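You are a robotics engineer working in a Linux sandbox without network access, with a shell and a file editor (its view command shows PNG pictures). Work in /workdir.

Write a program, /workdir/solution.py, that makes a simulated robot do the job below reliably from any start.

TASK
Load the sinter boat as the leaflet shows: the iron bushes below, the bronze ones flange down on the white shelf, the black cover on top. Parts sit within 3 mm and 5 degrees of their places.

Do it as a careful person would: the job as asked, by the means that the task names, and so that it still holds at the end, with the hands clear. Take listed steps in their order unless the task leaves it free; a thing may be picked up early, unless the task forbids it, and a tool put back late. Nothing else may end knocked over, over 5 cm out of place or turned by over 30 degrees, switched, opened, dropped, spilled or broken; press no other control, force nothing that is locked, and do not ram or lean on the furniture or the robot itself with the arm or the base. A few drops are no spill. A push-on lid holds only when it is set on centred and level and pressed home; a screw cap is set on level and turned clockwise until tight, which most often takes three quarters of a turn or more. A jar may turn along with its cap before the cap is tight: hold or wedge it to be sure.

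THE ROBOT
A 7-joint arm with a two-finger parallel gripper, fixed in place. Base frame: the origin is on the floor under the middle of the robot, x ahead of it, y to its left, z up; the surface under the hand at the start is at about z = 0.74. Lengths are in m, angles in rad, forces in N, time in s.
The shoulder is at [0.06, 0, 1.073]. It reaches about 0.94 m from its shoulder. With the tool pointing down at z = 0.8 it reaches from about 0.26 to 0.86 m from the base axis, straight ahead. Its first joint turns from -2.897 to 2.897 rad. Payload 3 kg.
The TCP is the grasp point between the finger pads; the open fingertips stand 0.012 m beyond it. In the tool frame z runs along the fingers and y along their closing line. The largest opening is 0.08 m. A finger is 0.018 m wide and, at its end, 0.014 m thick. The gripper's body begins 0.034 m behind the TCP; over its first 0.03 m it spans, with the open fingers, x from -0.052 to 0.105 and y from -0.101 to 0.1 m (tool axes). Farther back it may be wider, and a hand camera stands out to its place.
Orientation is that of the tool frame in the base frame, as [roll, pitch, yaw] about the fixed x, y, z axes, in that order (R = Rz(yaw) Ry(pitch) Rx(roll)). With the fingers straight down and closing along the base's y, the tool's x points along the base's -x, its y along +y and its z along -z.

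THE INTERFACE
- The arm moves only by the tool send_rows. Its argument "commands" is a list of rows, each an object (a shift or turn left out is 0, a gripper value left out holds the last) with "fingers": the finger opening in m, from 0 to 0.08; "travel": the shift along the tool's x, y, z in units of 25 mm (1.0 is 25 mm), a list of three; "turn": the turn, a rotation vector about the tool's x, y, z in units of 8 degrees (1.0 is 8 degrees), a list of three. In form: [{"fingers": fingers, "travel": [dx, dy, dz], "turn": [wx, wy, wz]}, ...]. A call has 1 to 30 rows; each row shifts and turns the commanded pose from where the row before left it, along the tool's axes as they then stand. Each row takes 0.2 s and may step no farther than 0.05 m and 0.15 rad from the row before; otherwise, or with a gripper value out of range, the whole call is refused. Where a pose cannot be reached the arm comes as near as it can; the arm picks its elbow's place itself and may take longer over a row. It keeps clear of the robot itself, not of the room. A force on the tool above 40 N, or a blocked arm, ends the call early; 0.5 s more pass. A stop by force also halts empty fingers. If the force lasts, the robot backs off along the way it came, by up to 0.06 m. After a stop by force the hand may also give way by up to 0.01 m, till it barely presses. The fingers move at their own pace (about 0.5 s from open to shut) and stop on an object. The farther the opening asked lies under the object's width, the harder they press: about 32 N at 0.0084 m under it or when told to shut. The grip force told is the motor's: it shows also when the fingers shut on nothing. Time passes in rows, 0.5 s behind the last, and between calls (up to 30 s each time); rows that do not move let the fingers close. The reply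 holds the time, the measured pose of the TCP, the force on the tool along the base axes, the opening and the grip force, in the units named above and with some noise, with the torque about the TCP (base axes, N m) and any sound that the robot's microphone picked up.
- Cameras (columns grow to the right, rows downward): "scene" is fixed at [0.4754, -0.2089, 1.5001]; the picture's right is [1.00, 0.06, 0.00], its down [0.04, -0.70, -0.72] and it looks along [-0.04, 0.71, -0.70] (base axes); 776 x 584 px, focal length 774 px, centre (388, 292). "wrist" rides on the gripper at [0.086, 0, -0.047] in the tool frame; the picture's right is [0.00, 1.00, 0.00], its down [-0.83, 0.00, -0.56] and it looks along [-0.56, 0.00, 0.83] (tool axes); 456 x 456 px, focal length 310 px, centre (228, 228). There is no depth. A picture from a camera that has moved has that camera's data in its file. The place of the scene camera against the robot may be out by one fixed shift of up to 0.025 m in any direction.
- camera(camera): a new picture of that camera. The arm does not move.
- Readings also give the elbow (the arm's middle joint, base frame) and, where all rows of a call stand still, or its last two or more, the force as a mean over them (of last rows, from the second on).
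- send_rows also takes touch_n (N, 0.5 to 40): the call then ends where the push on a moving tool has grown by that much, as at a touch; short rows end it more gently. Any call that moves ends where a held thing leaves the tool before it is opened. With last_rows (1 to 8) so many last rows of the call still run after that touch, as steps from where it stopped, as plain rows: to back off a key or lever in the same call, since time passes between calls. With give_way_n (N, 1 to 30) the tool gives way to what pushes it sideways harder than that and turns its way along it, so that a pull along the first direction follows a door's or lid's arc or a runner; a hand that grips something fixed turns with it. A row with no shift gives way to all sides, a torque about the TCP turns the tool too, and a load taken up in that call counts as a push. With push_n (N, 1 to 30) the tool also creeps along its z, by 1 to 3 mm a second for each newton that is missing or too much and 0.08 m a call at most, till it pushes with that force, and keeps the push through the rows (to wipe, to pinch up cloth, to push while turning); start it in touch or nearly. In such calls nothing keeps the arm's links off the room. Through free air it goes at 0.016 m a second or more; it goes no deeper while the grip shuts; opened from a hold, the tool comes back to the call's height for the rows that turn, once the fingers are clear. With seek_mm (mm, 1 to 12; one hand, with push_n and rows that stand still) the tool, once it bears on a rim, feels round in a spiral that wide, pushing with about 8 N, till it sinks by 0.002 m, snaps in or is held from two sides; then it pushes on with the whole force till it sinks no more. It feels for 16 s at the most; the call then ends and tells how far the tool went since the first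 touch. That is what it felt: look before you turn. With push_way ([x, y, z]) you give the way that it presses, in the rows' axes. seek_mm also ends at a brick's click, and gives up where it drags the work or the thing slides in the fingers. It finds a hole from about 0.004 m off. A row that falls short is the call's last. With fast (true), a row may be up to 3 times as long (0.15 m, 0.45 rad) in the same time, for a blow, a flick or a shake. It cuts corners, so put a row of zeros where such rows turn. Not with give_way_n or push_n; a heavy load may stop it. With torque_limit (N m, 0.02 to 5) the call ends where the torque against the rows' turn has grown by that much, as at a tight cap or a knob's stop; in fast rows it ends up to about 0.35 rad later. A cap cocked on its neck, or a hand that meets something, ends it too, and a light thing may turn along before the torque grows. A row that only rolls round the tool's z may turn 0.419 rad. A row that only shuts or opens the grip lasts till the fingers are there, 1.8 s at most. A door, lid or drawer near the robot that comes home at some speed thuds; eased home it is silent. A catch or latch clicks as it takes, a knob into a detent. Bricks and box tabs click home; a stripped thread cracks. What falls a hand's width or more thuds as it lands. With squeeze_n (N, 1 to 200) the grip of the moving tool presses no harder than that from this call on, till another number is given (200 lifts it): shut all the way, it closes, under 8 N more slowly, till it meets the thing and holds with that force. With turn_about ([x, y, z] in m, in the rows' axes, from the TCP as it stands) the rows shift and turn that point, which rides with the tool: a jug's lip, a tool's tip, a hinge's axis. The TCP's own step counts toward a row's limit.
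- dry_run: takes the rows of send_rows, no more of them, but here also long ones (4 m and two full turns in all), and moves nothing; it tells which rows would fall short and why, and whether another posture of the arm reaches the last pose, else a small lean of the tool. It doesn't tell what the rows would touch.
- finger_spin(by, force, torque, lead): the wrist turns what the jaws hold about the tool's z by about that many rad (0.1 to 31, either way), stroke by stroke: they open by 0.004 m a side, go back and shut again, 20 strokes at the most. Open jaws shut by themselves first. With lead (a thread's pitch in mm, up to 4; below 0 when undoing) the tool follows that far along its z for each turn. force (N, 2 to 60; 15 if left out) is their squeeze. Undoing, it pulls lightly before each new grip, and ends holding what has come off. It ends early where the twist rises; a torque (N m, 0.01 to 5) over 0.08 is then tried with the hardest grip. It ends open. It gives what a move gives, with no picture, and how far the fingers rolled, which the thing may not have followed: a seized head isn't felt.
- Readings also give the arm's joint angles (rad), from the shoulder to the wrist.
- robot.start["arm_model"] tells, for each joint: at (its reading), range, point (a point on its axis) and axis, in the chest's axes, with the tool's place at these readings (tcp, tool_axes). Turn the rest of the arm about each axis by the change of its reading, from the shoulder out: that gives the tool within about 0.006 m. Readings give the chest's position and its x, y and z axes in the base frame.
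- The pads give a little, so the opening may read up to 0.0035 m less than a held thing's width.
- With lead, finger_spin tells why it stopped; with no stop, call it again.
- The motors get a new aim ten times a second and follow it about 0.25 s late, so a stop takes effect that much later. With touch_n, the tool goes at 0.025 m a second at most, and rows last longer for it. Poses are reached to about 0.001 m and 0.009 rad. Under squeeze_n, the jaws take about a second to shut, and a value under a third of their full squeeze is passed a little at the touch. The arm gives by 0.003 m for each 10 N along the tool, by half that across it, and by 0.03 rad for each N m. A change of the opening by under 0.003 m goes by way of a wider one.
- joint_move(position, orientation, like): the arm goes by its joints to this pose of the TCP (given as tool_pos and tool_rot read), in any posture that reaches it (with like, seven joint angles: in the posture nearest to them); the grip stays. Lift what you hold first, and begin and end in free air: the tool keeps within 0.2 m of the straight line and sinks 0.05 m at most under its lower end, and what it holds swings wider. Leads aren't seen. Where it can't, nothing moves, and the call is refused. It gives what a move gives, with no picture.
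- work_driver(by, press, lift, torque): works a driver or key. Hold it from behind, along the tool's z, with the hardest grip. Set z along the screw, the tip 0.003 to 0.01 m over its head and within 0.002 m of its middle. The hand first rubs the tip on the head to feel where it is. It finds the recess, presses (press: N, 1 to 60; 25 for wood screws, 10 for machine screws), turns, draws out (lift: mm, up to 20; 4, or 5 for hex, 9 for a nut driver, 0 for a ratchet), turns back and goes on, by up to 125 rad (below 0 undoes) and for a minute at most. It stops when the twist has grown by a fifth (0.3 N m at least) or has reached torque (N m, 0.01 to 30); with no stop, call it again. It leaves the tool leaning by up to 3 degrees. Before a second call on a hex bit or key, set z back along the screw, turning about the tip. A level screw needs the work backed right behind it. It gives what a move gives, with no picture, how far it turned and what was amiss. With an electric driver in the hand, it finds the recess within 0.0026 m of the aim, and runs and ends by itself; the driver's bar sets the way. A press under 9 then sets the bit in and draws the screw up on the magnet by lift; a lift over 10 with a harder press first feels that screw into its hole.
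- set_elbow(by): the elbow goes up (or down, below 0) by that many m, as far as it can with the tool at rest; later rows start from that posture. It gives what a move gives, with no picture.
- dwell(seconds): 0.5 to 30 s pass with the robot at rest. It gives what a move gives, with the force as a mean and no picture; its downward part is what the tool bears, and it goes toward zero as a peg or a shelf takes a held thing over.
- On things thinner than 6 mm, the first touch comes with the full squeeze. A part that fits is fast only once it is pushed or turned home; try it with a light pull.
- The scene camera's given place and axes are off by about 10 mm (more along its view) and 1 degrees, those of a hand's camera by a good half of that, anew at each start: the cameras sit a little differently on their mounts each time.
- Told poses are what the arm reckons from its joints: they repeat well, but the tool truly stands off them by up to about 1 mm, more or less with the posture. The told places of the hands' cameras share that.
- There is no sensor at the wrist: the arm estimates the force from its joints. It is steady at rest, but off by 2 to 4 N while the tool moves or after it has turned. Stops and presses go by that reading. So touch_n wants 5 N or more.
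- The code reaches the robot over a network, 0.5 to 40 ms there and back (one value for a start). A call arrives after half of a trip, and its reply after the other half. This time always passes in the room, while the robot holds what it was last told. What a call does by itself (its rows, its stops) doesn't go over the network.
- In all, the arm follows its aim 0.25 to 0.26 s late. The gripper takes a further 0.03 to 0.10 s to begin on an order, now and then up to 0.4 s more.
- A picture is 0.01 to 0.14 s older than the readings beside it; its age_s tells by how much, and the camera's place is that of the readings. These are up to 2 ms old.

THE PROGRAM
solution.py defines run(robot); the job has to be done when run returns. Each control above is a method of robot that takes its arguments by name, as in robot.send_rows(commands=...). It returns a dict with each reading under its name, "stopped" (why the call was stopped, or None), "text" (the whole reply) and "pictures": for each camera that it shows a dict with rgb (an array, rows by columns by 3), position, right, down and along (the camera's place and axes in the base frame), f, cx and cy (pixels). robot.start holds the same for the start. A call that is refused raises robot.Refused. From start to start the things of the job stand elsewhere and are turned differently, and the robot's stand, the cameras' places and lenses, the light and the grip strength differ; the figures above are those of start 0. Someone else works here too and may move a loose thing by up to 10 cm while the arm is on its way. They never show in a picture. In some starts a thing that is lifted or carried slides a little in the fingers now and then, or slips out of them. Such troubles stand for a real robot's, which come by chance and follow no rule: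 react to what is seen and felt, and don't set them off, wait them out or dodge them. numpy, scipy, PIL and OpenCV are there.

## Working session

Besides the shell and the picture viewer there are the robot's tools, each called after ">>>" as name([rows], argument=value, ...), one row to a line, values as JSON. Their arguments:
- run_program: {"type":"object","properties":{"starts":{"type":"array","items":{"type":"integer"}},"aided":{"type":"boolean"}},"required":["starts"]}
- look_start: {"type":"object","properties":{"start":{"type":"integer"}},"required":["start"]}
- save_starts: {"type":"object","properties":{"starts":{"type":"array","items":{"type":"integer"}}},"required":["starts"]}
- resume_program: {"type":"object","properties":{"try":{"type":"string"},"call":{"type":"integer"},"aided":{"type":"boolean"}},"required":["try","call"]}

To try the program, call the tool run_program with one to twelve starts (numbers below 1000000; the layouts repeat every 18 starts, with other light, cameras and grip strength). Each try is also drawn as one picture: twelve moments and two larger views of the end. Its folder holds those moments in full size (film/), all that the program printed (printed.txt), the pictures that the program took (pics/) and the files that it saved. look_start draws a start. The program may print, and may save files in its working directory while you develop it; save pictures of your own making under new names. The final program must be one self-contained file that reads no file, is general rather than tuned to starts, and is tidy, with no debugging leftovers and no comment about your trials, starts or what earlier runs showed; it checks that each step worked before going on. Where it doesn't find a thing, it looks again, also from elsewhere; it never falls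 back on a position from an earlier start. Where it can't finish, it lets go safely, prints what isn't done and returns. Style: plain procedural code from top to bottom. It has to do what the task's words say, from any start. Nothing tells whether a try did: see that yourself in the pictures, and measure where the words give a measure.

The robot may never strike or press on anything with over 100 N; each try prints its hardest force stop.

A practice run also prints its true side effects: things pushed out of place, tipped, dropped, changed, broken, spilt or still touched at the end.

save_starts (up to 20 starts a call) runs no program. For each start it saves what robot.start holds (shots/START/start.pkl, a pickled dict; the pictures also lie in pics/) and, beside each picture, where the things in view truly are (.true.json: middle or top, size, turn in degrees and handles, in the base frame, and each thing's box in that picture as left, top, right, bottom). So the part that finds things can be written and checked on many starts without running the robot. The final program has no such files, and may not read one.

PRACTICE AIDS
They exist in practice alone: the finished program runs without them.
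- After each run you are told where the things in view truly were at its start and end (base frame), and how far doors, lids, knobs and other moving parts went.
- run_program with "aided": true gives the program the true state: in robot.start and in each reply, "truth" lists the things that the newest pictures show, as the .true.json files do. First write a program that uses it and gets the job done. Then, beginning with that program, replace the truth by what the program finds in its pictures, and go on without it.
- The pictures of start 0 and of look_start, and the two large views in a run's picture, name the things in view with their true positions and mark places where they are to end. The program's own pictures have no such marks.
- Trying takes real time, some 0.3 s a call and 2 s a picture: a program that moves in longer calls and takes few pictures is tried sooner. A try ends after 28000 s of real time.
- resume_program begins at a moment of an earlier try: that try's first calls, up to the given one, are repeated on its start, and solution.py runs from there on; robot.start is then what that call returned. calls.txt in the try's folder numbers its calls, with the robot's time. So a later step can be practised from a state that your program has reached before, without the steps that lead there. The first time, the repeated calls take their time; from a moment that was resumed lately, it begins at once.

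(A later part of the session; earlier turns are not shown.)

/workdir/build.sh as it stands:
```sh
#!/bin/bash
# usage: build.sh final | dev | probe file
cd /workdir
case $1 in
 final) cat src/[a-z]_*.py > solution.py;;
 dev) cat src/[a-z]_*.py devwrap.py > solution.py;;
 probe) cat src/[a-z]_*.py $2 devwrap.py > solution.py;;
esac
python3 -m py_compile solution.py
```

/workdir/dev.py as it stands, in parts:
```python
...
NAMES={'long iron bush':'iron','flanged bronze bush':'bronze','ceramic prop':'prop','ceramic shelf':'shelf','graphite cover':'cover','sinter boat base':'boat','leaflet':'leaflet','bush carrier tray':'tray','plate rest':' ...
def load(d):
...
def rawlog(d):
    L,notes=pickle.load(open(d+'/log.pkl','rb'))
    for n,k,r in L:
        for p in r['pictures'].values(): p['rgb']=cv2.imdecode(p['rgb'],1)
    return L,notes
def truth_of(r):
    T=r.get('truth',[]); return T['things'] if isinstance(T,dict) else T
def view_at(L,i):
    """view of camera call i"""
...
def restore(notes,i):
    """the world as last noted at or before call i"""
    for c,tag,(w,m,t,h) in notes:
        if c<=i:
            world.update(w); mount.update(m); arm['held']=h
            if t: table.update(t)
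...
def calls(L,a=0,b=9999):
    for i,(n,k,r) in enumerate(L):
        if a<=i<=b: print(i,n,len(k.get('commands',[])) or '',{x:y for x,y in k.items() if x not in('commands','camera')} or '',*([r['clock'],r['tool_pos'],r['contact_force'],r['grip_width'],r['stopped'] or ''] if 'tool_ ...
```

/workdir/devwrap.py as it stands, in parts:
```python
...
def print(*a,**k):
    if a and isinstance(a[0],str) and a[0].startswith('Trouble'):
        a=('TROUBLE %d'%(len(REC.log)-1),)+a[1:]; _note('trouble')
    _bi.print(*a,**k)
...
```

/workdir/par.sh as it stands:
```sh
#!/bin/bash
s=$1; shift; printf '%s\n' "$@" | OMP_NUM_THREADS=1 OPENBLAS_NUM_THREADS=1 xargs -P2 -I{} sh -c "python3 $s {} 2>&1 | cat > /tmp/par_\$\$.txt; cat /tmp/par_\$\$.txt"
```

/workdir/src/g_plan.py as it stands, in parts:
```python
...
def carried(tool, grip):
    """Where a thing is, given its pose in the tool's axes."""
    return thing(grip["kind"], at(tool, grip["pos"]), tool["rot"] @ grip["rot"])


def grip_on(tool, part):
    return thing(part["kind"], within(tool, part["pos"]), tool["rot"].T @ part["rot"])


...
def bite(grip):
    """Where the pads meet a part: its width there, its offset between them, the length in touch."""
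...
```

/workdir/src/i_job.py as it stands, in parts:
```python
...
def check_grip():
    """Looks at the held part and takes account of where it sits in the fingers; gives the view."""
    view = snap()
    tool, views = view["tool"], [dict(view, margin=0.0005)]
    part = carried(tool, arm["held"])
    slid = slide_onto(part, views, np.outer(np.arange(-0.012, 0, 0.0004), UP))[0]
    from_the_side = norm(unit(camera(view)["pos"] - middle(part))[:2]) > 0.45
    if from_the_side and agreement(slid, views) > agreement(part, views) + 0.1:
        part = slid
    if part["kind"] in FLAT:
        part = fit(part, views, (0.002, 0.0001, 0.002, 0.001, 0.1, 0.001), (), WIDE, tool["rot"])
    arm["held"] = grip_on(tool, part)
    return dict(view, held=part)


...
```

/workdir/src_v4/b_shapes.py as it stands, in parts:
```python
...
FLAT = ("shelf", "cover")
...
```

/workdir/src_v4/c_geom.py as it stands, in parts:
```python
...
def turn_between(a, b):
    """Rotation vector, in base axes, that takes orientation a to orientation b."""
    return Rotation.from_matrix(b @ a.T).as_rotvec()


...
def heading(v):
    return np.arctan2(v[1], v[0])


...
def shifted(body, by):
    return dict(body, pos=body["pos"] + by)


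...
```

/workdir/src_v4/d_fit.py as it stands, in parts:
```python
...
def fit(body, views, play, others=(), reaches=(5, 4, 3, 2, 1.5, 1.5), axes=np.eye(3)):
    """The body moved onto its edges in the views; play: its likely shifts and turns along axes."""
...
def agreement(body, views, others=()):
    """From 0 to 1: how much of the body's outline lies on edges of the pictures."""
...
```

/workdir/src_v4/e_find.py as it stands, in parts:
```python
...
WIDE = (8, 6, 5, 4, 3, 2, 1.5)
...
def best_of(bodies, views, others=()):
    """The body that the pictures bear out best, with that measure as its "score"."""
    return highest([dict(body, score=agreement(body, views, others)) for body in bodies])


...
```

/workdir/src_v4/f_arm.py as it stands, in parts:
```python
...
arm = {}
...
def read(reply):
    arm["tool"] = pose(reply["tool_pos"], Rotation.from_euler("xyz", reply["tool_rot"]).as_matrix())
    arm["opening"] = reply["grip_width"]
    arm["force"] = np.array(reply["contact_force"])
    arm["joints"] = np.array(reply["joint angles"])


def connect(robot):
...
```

```bash
cd /workdir; sed -n 1,40p runs/034_start3006/out.txt | grep -B3 -A4 shelf; cat > t44.py <<'E'
from dev import *
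L,N=rawlog('runs/034_start3006')
calls(L,118,160)
for j in (131,132,133,134,135,140,158,159):
    print(j,[(t['name'][:11],t['centre'],t['yaw'],t['tilt']) for t in truth_of(L[j][2]) if 'shelf' in t['name'] or ('prop' in t['name'] and t['centre'][2]>0.78)])
E
python3 t44.py
```

```text
#105 t227 prop (0.439 0.682 0.740) lean 0 s0.76 | cost 0.0 spin 2.1 tilt 0 open 37/21.0
   seat [ 0.388 -0.306 -0.1  ] calls 3
   seen [ 0.39   0.055 -0.002] 0.0 0.79
#126 t264 shelf (0.569 0.617 0.740) lean 0 s0.72 | cost 1.2 spin 1.9 tilt 0 open 80/54.6
   grip [-0.288  0.055  0.542] 0.1
   seat [ 1.605  1.598 -0.135] calls 25
   seen [ 0.623 -0.514  0.003] 0.0 0.75
#165 t324 bronze (0.245 0.766 0.746) lean 0 s0.83 | cost 0.4 spin 1.6 tilt 0 open 35/19.1
118 send_rows 11  247.9 [0.4765, 0.5148, 0.874] [-1.0, 0.0, -0.4] 0.08 
119 camera  
120 send_rows 14  251.5 [0.5459, 0.6256, 0.9253] [-0.3, 0.7, -1.4] 0.08 
121 camera  
122 send_rows 12  254.8 [0.5675, 0.6088, 0.8085] [-0.1, 0.9, -0.4] 0.08 
123 camera  
124 send_rows 7  257.8 [0.567, 0.6099, 0.8082] [-0.1, -0.3, -0.8] 0.08 
125 send_rows 22 {'touch_n': 7.0} 262.7 [0.5665, 0.6093, 0.7532] [0.1, 0.0, 1.5] 0.08 
126 send_rows 2  264.3 [0.5669, 0.61, 0.7533] [-0.3, 0.4, -0.5] 0.0546 
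127 send_rows 16  268.1 [0.4493, 0.5418, 0.8581] [-0.5, 0.0, -1.4] 0.0546 
128 camera  
129 send_rows 2  269.1 [0.4494, 0.542, 0.8426] [0.5, 0.1, -2.0] 0.0546 
130 send_rows 2  270.0 [0.4494, 0.5416, 0.8387] [-0.3, 0.0, -2.8] 0.0546 
131 send_rows 11 {'touch_n': 7.0} 271.4 [0.45, 0.5419, 0.8329] [-0.9, 0.1, -0.9] 0.0546 stopped in row 4: the force on the tool changed by as much as was asked; the commanded pose now lies on the row's line, as far along as the tool got
132 send_rows 2  272.3 [0.4498, 0.542, 0.8389] [0.5, 1.0, -1.3] 0.0546 
133 send_rows 2  273.2 [0.4485, 0.5436, 0.8383] [0.4, -0.1, -1.1] 0.0546 
134 send_rows 11 {'touch_n': 7.0} 274.8 [0.4491, 0.5436, 0.8332] [-1.2, -0.3, -1.1] 0.0546 stopped in row 5: the force on the tool changed by as much as was asked; the commanded pose now lies on the row's line, as far along as the tool got
135 send_rows 2  275.7 [0.4474, 0.5439, 0.8382] [-1.3, 0.5, -2.4] 0.0546 
136 send_rows 2  276.6 [0.4481, 0.5399, 0.8386] [-0.2, 1.1, -2.8] 0.0546 
137 send_rows 11 {'touch_n': 7.0} 278.5 [0.4485, 0.5399, 0.826] [-1.2, -0.2, 1.5] 0.0542 stopped in row 7: the force on the tool changed by as much as was asked; the commanded pose now lies on the row's line, as far along as the tool got
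138 send_rows 5 {'touch_n': 14} 280.1 [0.4482, 0.5401, 0.8257] [-1.1, 0.5, 0.8] 0.0542 stopped in row 5: the force on the tool changed by as much as was asked; the commanded pose now lies on the row's line, as far along as the tool got
139 send_rows 2  281.1 [0.449, 0.5385, 0.8378] [0.1, -0.3, -3.4] 0.0542 
140 send_rows 2  282.0 [0.4523, 0.5416, 0.8383] [-0.2, -0.7, -2.9] 0.0542 
141 send_rows 11 {'touch_n': 7.0} 284.1 [0.4524, 0.5421, 0.8268] [-0.2, 1.2, -0.4] 0.0542 stopped in row 8: the force on the tool changed by as much as was asked; the commanded pose now lies on the row's line, as far along as the tool got
142 send_rows 5 {'touch_n': 14} 285.6 [0.4523, 0.5419, 0.8267] [-0.5, -0.5, -0.1] 0.0542 stopped in row 5: the force on the tool changed by as much as was asked; the commanded pose now lies on the row's line, as far along as the tool got
143 send_rows 2  286.5 [0.4519, 0.5411, 0.838] [0.3, -1.0, -2.3] 0.0542 
144 send_rows 2  287.4 [0.4474, 0.5413, 0.8383] [1.2, -0.2, -3.0] 0.0542 
145 send_rows 11 {'touch_n': 7.0} 289.4 [0.4481, 0.5414, 0.8255] [-1.5, -0.3, 0.7] 0.0542 stopped in row 8: the force on the tool changed by as much as was asked; the commanded pose now lies on the row's line, as far along as the tool got
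146 send_rows 4 {'touch_n': 14} 291.0 [0.4477, 0.5419, 0.8255] [0.5, -1.1, -0.2] 0.0542 stopped in row 4: the force on the tool changed by as much as was asked; the commanded pose now lies on the row's line, as far along as the tool got
147 send_rows 2  291.9 [0.4472, 0.5411, 0.8381] [-0.1, -0.2, -2.4] 0.0542 
148 send_rows 2  292.8 [0.4507, 0.5391, 0.8382] [-0.6, -0.1, -3.1] 0.0542 
149 send_rows 11 {'touch_n': 7.0} 294.8 [0.451, 0.5391, 0.8266] [-0.3, -0.5, -1.0] 0.054 stopped in row 8: the force on the tool changed by as much as was asked; the commanded pose now lies on the row's line, as far along as the tool got
150 send_rows 5 {'touch_n': 14} 296.4 [0.451, 0.5397, 0.8265] [0.2, 1.3, 0.1] 0.054 stopped in row 5: the force on the tool changed by as much as was asked; the commanded pose now lies on the row's line, as far along as the tool got
151 send_rows 2  297.3 [0.4506, 0.5388, 0.8379] [0.0, 0.7, -1.5] 0.054 
152 send_rows 2  298.2 [0.4514, 0.5434, 0.8385] [0.2, 0.0, -2.2] 0.054 
153 send_rows 11 {'touch_n': 7.0} 300.9 [0.4514, 0.5433, 0.8176] [-0.1, 0.7, 1.5] 0.0538 stopped in row 11: the force on the tool changed by as much as was asked; the commanded pose now lies on the row's line, as far along as the tool got
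154 send_rows 2  302.1 [0.4514, 0.5433, 0.8177] [0.1, 0.7, 1.0] 0.0636 
155 send_rows 3  303.2 [0.4508, 0.5427, 0.8725] [-0.5, 0.9, -0.4] 0.0636 
156 camera  
157 send_rows 12  306.4 [0.4317, 0.5595, 0.9897] [-0.1, 0.5, -0.6] 0.0798 
158 camera  
159 send_rows 19  311.9 [0.2092, 0.7734, 0.8883] [0.6, 0.0, 0.1] 0.0798 
160 camera  
131 [('ceramic pro', [0.512, 0.479, 0.79], 55.0, 0), ('ceramic pro', [0.387, 0.604, 0.79], 82.0, 0), ('ceramic she', [0.45, 0.541, 0.83], -48.0, 0)]
132 [('ceramic pro', [0.512, 0.479, 0.79], 55.0, 0), ('ceramic pro', [0.387, 0.604, 0.79], 82.0, 0), ('ceramic she', [0.45, 0.541, 0.836], -48.0, 0)]
133 [('ceramic pro', [0.512, 0.479, 0.79], 55.0, 0), ('ceramic pro', [0.387, 0.604, 0.79], 82.0, 0), ('ceramic she', [0.449, 0.543, 0.835], -48.0, 0)]
134 [('ceramic pro', [0.512, 0.479, 0.79], 55.0, 0), ('ceramic pro', [0.387, 0.604, 0.79], 82.0, 0), ('ceramic she', [0.449, 0.543, 0.83], -48.0, 0)]
135 [('ceramic pro', [0.512, 0.479, 0.79], 55.0, 0), ('ceramic pro', [0.387, 0.604, 0.79], 82.0, 0), ('ceramic she', [0.448, 0.543, 0.835], -48.0, 0)]
140 [('ceramic pro', [0.512, 0.479, 0.79], 55.0, 0), ('ceramic pro', [0.39, 0.604, 0.791], 84.0, 6), ('ceramic she', [0.453, 0.541, 0.835], -47.0, 5)]
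158 [('ceramic pro', [0.512, 0.479, 0.79], 55.0, 0), ('ceramic pro', [0.387, 0.604, 0.79], 86.0, 0), ('ceramic she', [0.45, 0.541, 0.814], -45.0, 0)]
159 [('ceramic pro', [0.512, 0.479, 0.79], 55.0, 0), ('ceramic pro', [0.387, 0.604, 0.79], 86.0, 0), ('ceramic she', [0.45, 0.541, 0.814], -45.0, 0)]
```

```bash
cd /workdir; cat > t45.py <<'E'
# held plates: yaw and roll in the fingers as the picture shows them
exec(open('dev.py').read())
for d in sys.argv[1:]:
    L,N=pickle.load(open(d+'/log.pkl','rb'))
    p=L[0][2]['pictures']['wrist']; p['rgb']=cv2.imdecode(p['rgb'],1)
    class R: start=L[0][2]
    connect(R)
    for c,tag,(w,m,t,h) in N:
        if tag=='took' and h and h['kind'] in FLAT:
            i=[j for j in range(c,min(c+6,len(L))) if L[j][0]=='camera']
            if not i or L[i[0]-1][2]['grip_width']<0.05 or L[i[0]-1][2]['grip_width']>0.058 or L[i[0]-1][2]['tool_pos'][2]<0.84: continue
            i=i[0]; p=L[i][2]['pictures']['wrist']; p['rgb']=cv2.imdecode(p['rgb'],1)
            restore(N,c); v=view_at(L,i); tool=v['tool']; views=[dict(v,margin=0.0005)]
            part=carried(tool,h)
            a=fit(part,views,(0.002,0.0001,0.002,0.001,0.1,0.001),(),WIDE,tool['rot'])
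            b=fit(part,views,(0.002,0.0003,0.002,0.02,0.1,0.05),(),(16,12)+WIDE,tool['rot'])
            e=fit(part,views,(0.002,0.0003,0.002,0.001,0.1,0.05),(),(16,12)+WIDE,tool['rot'])
            n=0
            for j in range(i,min(i+40,len(L))):
                if L[j][0]=='camera' and j>i: break
                n+='touch_n' in L[j][1]
            T=[t for t in truth_of(L[i][2]) if NAMES.get(t['name'])==h['kind']]
            ty=(T[0]['yaw']-np.degrees(heading(part['rot'][:,0]))+90)%180-90 if T else 99
            f=lambda x:'yaw %5.2f roll %5.2f dy %5.2f s%.2f'%(np.degrees(turn_between(part['rot'],x['rot'])[2]),np.degrees(turn_between(part['rot'],x['rot'])@part['rot'][:,0]),1000*(x['pos']-part['pos'])@part['rot'][:,1],agreement(x,views))
            print(d[5:],i,h['kind'],'w%.1f'%(1000*v['opening']),'true %4.1f'%ty,'s%.2f'%agreement(a,views),'|',f(e),'|',f(b),'| feels',n)
E
./par.sh t45.py $(ls -d runs/02[0-46]_* runs/03[134]_* | while read d; do [ -f $d/log.pkl ] && echo $d; done) > /tmp/o45.txt; wc -l /tmp/o45.txt; sort -k8 -n /tmp/o45.txt | cut -c1-150 | awk '{print}' | head -130
```

```text
55 /tmp/o45.txt
020_start144 166 shelf w53.8 true  0.1 s0.64 | yaw  0.01 roll  0.01 dy  0.58 s0.65 | yaw  0.02 roll  0.06 dy  0.59 s0.65 | feels 1
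020_start144 298 cover w53.7 true  0.1 s0.46 | yaw -0.08 roll  0.01 dy  0.49 s0.65 | yaw -0.16 roll  1.06 dy  0.36 s0.67 | feels 1
020_start148 177 shelf w53.8 true  0.1 s0.67 | yaw -0.12 roll -0.00 dy -0.34 s0.68 | yaw -0.12 roll -0.07 dy -0.35 s0.68 | feels 1
020_start148 313 cover w53.8 true -0.2 s0.58 | yaw  0.01 roll -0.01 dy -0.38 s0.59 | yaw  0.02 roll -0.80 dy -0.30 s0.61 | feels 1
020_start153 266 shelf w53.6 true  0.4 s0.32 | yaw  0.03 roll  0.00 dy -0.26 s0.44 | yaw  0.10 roll  1.59 dy  0.02 s0.44 | feels 1
020_start153 362 cover w53.6 true -0.3 s0.67 | yaw -0.13 roll  0.00 dy -0.44 s0.68 | yaw -0.13 roll  0.21 dy -0.45 s0.69 | feels 1
020_start154 382 shelf w53.8 true  0.2 s0.61 | yaw  0.04 roll  0.00 dy -0.09 s0.61 | yaw  0.05 roll  0.05 dy -0.09 s0.61 | feels 1
020_start161 259 shelf w54.0 true  0.2 s0.53 | yaw -0.27 roll -0.01 dy -0.40 s0.56 | yaw -0.26 roll -0.05 dy -0.41 s0.57 | feels 1
020_start161 357 cover w53.6 true  0.1 s0.24 | yaw -0.19 roll -0.02 dy -0.23 s0.76 | yaw -0.22 roll  0.30 dy -0.28 s0.76 | feels 1
021_start146 193 cover w53.5 true -0.2 s0.70 | yaw -0.13 roll -0.00 dy -0.29 s0.71 | yaw -0.13 roll -0.05 dy -0.29 s0.71 | feels 1
021_start146 78 shelf w53.5 true  0.0 s0.66 | yaw -0.18 roll  0.04 dy -0.19 s0.68 | yaw -0.18 roll  0.06 dy -0.19 s0.68 | feels 1
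022_start154 149 shelf w53.8 true  0.1 s0.61 | yaw -0.08 roll -0.01 dy -0.09 s0.62 | yaw -0.11 roll -0.21 dy -0.12 s0.62 | feels 1
022_start154 253 cover w53.6 true  0.7 s0.56 | yaw  0.29 roll -0.00 dy -0.09 s0.75 | yaw  0.29 roll -0.35 dy -0.04 s0.76 | feels 1
023_start186 211 shelf w53.8 true  0.1 s0.61 | yaw  0.14 roll -0.00 dy -0.48 s0.62 | yaw  0.14 roll -0.04 dy -0.48 s0.62 | feels 1
023_start193 215 shelf w53.7 true -0.0 s0.70 | yaw  0.15 roll  0.02 dy -0.02 s0.70 | yaw  0.18 roll  0.39 dy  0.02 s0.70 | feels 1
023_start194 218 shelf w53.8 true -0.5 s0.49 | yaw  0.03 roll  0.02 dy  0.84 s0.62 | yaw  0.04 roll  0.21 dy  0.85 s0.62 | feels 1
023_start194 450 cover w53.8 true -0.1 s0.38 | yaw -0.31 roll  0.00 dy  0.78 s0.70 | yaw -0.31 roll  0.16 dy  0.75 s0.70 | feels 1
024_start200 250 shelf w53.5 true -0.3 s0.71 | yaw -0.01 roll -0.01 dy -0.29 s0.71 | yaw -0.02 roll -0.16 dy -0.31 s0.71 | feels 1
024_start200 381 cover w53.3 true  0.0 s0.81 | yaw -0.03 roll -0.00 dy -0.34 s0.82 | yaw -0.04 roll -0.11 dy -0.34 s0.81 | feels 1
024_start201 170 shelf w53.8 true -0.5 s0.44 | yaw -0.14 roll  0.01 dy -0.80 s0.57 | yaw -0.12 roll  0.16 dy -0.79 s0.57 | feels 1
024_start208 179 shelf w53.8 true -0.3 s0.54 | yaw  0.11 roll  0.01 dy -0.52 s0.58 | yaw  0.12 roll  0.15 dy -0.50 s0.58 | feels 1
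024_start208 422 cover w53.6 true  0.4 s0.44 | yaw  0.22 roll -0.00 dy -0.36 s0.62 | yaw  0.20 roll -0.99 dy -0.20 s0.63 | feels 1
024_start212 307 shelf w53.8 true -0.2 s0.33 | yaw  0.56 roll -0.01 dy -0.21 s0.51 | yaw  0.53 roll  0.15 dy -0.16 s0.48 | feels 1
026_start212 157 cover w53.8 true -0.1 s0.55 | yaw  0.20 roll -0.00 dy -0.39 s0.58 | yaw  0.20 roll -0.90 dy -0.25 s0.61 | feels 1
026_start212 50 shelf w53.8 true  0.2 s0.43 | yaw  0.11 roll  0.01 dy -0.49 s0.61 | yaw  0.14 roll  0.39 dy -0.45 s0.61 | feels 1
031_start217 171 shelf w53.6 true -0.0 s0.55 | yaw -0.14 roll  0.01 dy -0.51 s0.57 | yaw -0.13 roll  0.25 dy -0.48 s0.57 | feels 1
031_start217 285 cover w53.6 true -0.3 s0.52 | yaw -0.19 roll -0.01 dy -0.49 s0.64 | yaw -0.15 roll -0.77 dy -0.40 s0.64 | feels 1
031_start220 203 shelf w53.4 true  0.4 s0.67 | yaw -0.10 roll -0.00 dy  0.28 s0.69 | yaw -0.10 roll -0.09 dy  0.27 s0.70 | feels 1
031_start220 468 cover w53.8 true -0.1 s0.72 | yaw -0.02 roll -0.00 dy  0.30 s0.72 | yaw -0.02 roll -0.01 dy  0.30 s0.73 | feels 1
031_start221 199 shelf w53.9 true  0.3 s0.58 | yaw -0.11 roll -0.01 dy  0.33 s0.61 | yaw -0.11 roll -0.15 dy  0.30 s0.61 | feels 1
031_start221 301 cover w53.9 true  0.2 s0.76 | yaw -0.09 roll -0.03 dy  0.33 s0.78 | yaw -0.09 roll -0.12 dy  0.34 s0.78 | feels 1
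031_start222 189 shelf w53.8 true -0.1 s0.51 | yaw -0.19 roll -0.02 dy -0.38 s0.53 | yaw -0.19 roll -0.30 dy -0.39 s0.53 | feels 1
031_start222 315 cover w53.6 true -0.2 s0.67 | yaw -0.12 roll  0.00 dy -0.23 s0.67 | yaw -0.12 roll  0.21 dy -0.25 s0.69 | feels 1
031_start224 222 shelf w53.6 true  0.0 s0.51 | yaw -0.12 roll -0.00 dy -0.12 s0.51 | yaw -0.12 roll -0.04 dy -0.12 s0.51 | feels 1
031_start224 368 cover w53.6 true  0.1 s0.71 | yaw -0.02 roll -0.01 dy -0.07 s0.72 | yaw -0.01 roll -0.07 dy -0.06 s0.72 | feels 1
031_start227 271 shelf w53.6 true -0.0 s0.72 | yaw  0.03 roll  0.01 dy  0.12 s0.72 | yaw  0.06 roll  0.26 dy  0.16 s0.72 | feels 1
031_start227 402 cover w53.6 true  0.1 s0.69 | yaw -0.02 roll  0.00 dy  0.09 s0.68 | yaw -0.02 roll  0.19 dy  0.07 s0.69 | feels 1
031_start229 353 shelf w53.6 true  0.1 s0.59 | yaw  0.15 roll -0.03 dy -0.67 s0.67 | yaw  0.13 roll -0.44 dy -0.72 s0.67 | feels 1
031_start229 453 cover w53.8 true -0.8 s0.46 | yaw -0.29 roll  0.03 dy -0.65 s0.59 | yaw -0.29 roll -0.68 dy -0.51 s0.61 | feels 1
031_start232 164 shelf w53.8 true -0.3 s0.56 | yaw -0.15 roll -0.00 dy  0.39 s0.58 | yaw -0.14 roll  0.02 dy  0.39 s0.58 | feels 1
033_start3001 133 shelf w53.4 true  0.1 s0.27 | yaw  0.02 roll  0.01 dy  0.28 s0.61 | yaw  0.03 roll  0.18 dy  0.30 s0.61 | feels 1
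033_start3001 233 cover w53.6 true  0.2 s0.48 | yaw  0.02 roll -0.01 dy  0.26 s0.55 | yaw  0.03 roll -0.02 dy  0.28 s0.55 | feels 1
033_start3006 143 shelf w54.4 true -2.2 s0.25 | yaw -2.38 roll -0.03 dy  0.13 s0.57 | yaw -2.43 roll -0.43 dy  0.10 s0.59 | feels 6
034_start3001 133 shelf w53.8 true -0.0 s0.56 | yaw  0.03 roll  0.01 dy  0.18 s0.56 | yaw  0.05 roll  0.17 dy  0.20 s0.56 | feels 1
034_start3001 251 cover w53.6 true -0.1 s0.53 | yaw -0.16 roll  0.02 dy  0.15 s0.52 | yaw -0.13 roll -0.08 dy  0.19 s0.52 | feels 1
034_start3006 128 shelf w54.6 true -2.9 s0.21 | yaw -2.96 roll  0.00 dy  0.31 s0.58 | yaw -2.95 roll  0.05 dy  0.31 s0.58 | feels 11
034_start3006 251 cover w53.6 true -0.4 s0.50 | yaw -0.11 roll  0.00 dy  0.26 s0.57 | yaw -0.10 roll  0.51 dy  0.18 s0.55 | feels 1
034_start3009 141 shelf w53.9 true -0.3 s0.57 | yaw -0.03 roll  0.01 dy -0.18 s0.57 | yaw -0.01 roll  0.21 dy -0.16 s0.57 | feels 1
034_start3009 245 cover w53.6 true -0.2 s0.49 | yaw -0.00 roll -0.00 dy -0.14 s0.53 | yaw -0.01 roll -0.14 dy -0.13 s0.54 | feels 1
034_start3010 132 shelf w53.8 true -0.2 s0.63 | yaw -0.08 roll -0.01 dy -0.12 s0.63 | yaw -0.08 roll -0.08 dy -0.12 s0.63 | feels 1
034_start3010 236 cover w53.8 true -0.1 s0.70 | yaw  0.16 roll -0.00 dy -0.10 s0.71 | yaw  0.16 roll -0.59 dy -0.03 s0.72 | feels 1
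034_start3011 134 shelf w53.8 true -0.2 s0.52 | yaw  0.09 roll  0.00 dy -0.23 s0.53 | yaw  0.07 roll -0.14 dy -0.22 s0.53 | feels 1
034_start3011 236 cover w53.8 true -0.2 s0.70 | yaw  0.05 roll  0.01 dy -0.21 s0.71 | yaw  0.05 roll -0.25 dy -0.18 s0.71 | feels 1
034_start3012 128 shelf w53.7 true  0.2 s0.54 | yaw -0.10 roll -0.01 dy -0.22 s0.54 | yaw -0.12 roll -0.31 dy -0.27 s0.54 | feels 1
034_start3012 226 cover w53.7 true  0.1 s0.62 | yaw  0.09 roll  0.00 dy -0.10 s0.61 | yaw  0.10 roll  0.80 dy -0.19 s0.64 | feels 1
```

```bash
cd /workdir; python3 - <<'E'
def sub(f,a,b):
    s=open(f).read(); assert s.count(a)==1,(f,a,s.count(a)); open(f,'w').write(s.replace(a,b))
j='src/i_job.py'
sub(j,'''        part = fit(part, views, (0.002, 0.0001, 0.002, 0.001, 0.1, 0.001), (), WIDE, tool["rot"])
    arm["held"] = grip_on(tool, part)
''','''        play = (0.002, 0.0003, 0.002, 0.001, 0.1, 0.05)
        part = best_of([fit(part, views, play, (), reaches, tool["rot"]) for reaches in (WIDE, (16, 12) + WIDE)], views)
        part = shifted(part, -bite(grip_on(tool, part))[1] * tool["rot"][:, 1])
    arm["held"] = grip_on(tool, part)
''')
E
./build.sh dev; awk 'length>120' src/*.py;  grep -B2 -E "seat .*calls ([5-9]|[1-9][0-9])$" runs/0[23]*/out.txt | grep -v "^--" | grep -v seen | cut -c1-150; echo; cat runs/0[23]*/out.txt | grep -c "seat \["; cat runs/02[4-9]*/out.txt runs/03*/out.txt | grep TROUBLE | cut -d' ' -f3- | sed 's/row [0-9]*/row/' | cut -c1-70 | sort | uniq -c | sort -rn
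```

```text
runs/020_start154/out.txt-   missing []
runs/020_start154/out.txt-#211 t491 prop (0.481 -0.042 0.740) lean 0 s0.75 | cost 0.2 spin 1.6 tilt 0 open 37/20.8
runs/020_start154/out.txt:   seat [ 1.319  2.71  14.286] calls 24
runs/020_start154/out.txt-   missing []
runs/020_start154/out.txt-#256 t573 prop (0.376 -0.352 0.740) lean 0 s0.80 | cost 0.2 spin 1.6 tilt 0 open 37/20.8
runs/020_start154/out.txt:   seat [ 0.846  2.358 15.091] calls 22
runs/020_start154/out.txt-   missing []
runs/020_start154/out.txt-#302 t663 prop (0.375 -0.352 0.740) lean 0 s0.79 | cost 0.2 spin 1.6 tilt 0 open 37/20.8
runs/020_start154/out.txt:   seat [ 1.41   2.965 14.092] calls 22
runs/023_start194/out.txt-#329 t879 bronze (0.495 0.261 0.754) lean 110 s0.68 | cost 3.5 spin 1.6 tilt -64 open 35/19.0
runs/023_start194/out.txt-   grip [ 0.719 -0.     0.352] 0.0
runs/023_start194/out.txt:   seat [ 0.88   2.557 16.629] calls 22
runs/023_start194/out.txt-#392 t1005 prop (0.443 -0.177 0.750) lean 90 s0.75 | cost 2.4 spin -1.5 tilt -40 open 37/21.1
runs/023_start194/out.txt:   seat [ 1.097 -2.519  1.691] calls 18
runs/031_start224/out.txt-   missing []
runs/031_start224/out.txt-#92 t246 iron (0.665 0.004 0.772) lean 89 s0.57 | cost 3.2 spin 3.2 tilt 48 open 39/22.8
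runs/031_start224/out.txt:   seat [-1.384  2.271  1.657] calls 6
runs/033_start3006/out.txt-#141 t297 shelf (0.570 0.617 0.740) lean 0 s0.76 | cost 1.2 spin 1.9 tilt 0 open 80/54.4
runs/033_start3006/out.txt-   grip [-1.245 -0.025  0.684] 1.4
runs/033_start3006/out.txt:   seat [-1.864 -0.644 -0.335] calls 16
runs/034_start3006/out.txt-#126 t264 shelf (0.569 0.617 0.740) lean 0 s0.72 | cost 1.2 spin 1.9 tilt 0 open 80/54.6
runs/034_start3006/out.txt-   grip [-0.288  0.055  0.542] 0.1
runs/034_start3006/out.txt:   seat [ 1.605  1.598 -0.135] calls 25

369
     52 a move stopped: self-made drop
     35 there is no way to take the cover
     15 a move stopped: stopped in row: the held thing left the tool; the comm
     13 the prop is not where it was
     13 the fingers did not shut on the bronze
     11 the hand touched something on its way down
      5 the iron is not where it was
      2 the bronze is not where it was
      1 y [0.796 0.076 0.76 ] [-0.2 -3.   8.8] [([0.797, 0.076, 0.744], -93.0)
      1 the part has slipped out
      1 the cover does not sit at its place
      1 a move stopped: fell short
      1 [0.796 0.047 0.76 ] [-1.5 -1.4 11.4] [([0.796, 0.047, 0.744], -93.0)]
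      1 [0.795 0.075 0.811] [-0.4  1.2  1.4] []
      1 [0.775 0.047 0.76 ] [-0.9  0.8  7.3] [([0.776, 0.047, 0.744], -93.0)]
      1 [0.756 0.047 0.76 ] [-0.6 -0.4  1.5] [([0.756, 0.047, 0.744], -93.0)]
```

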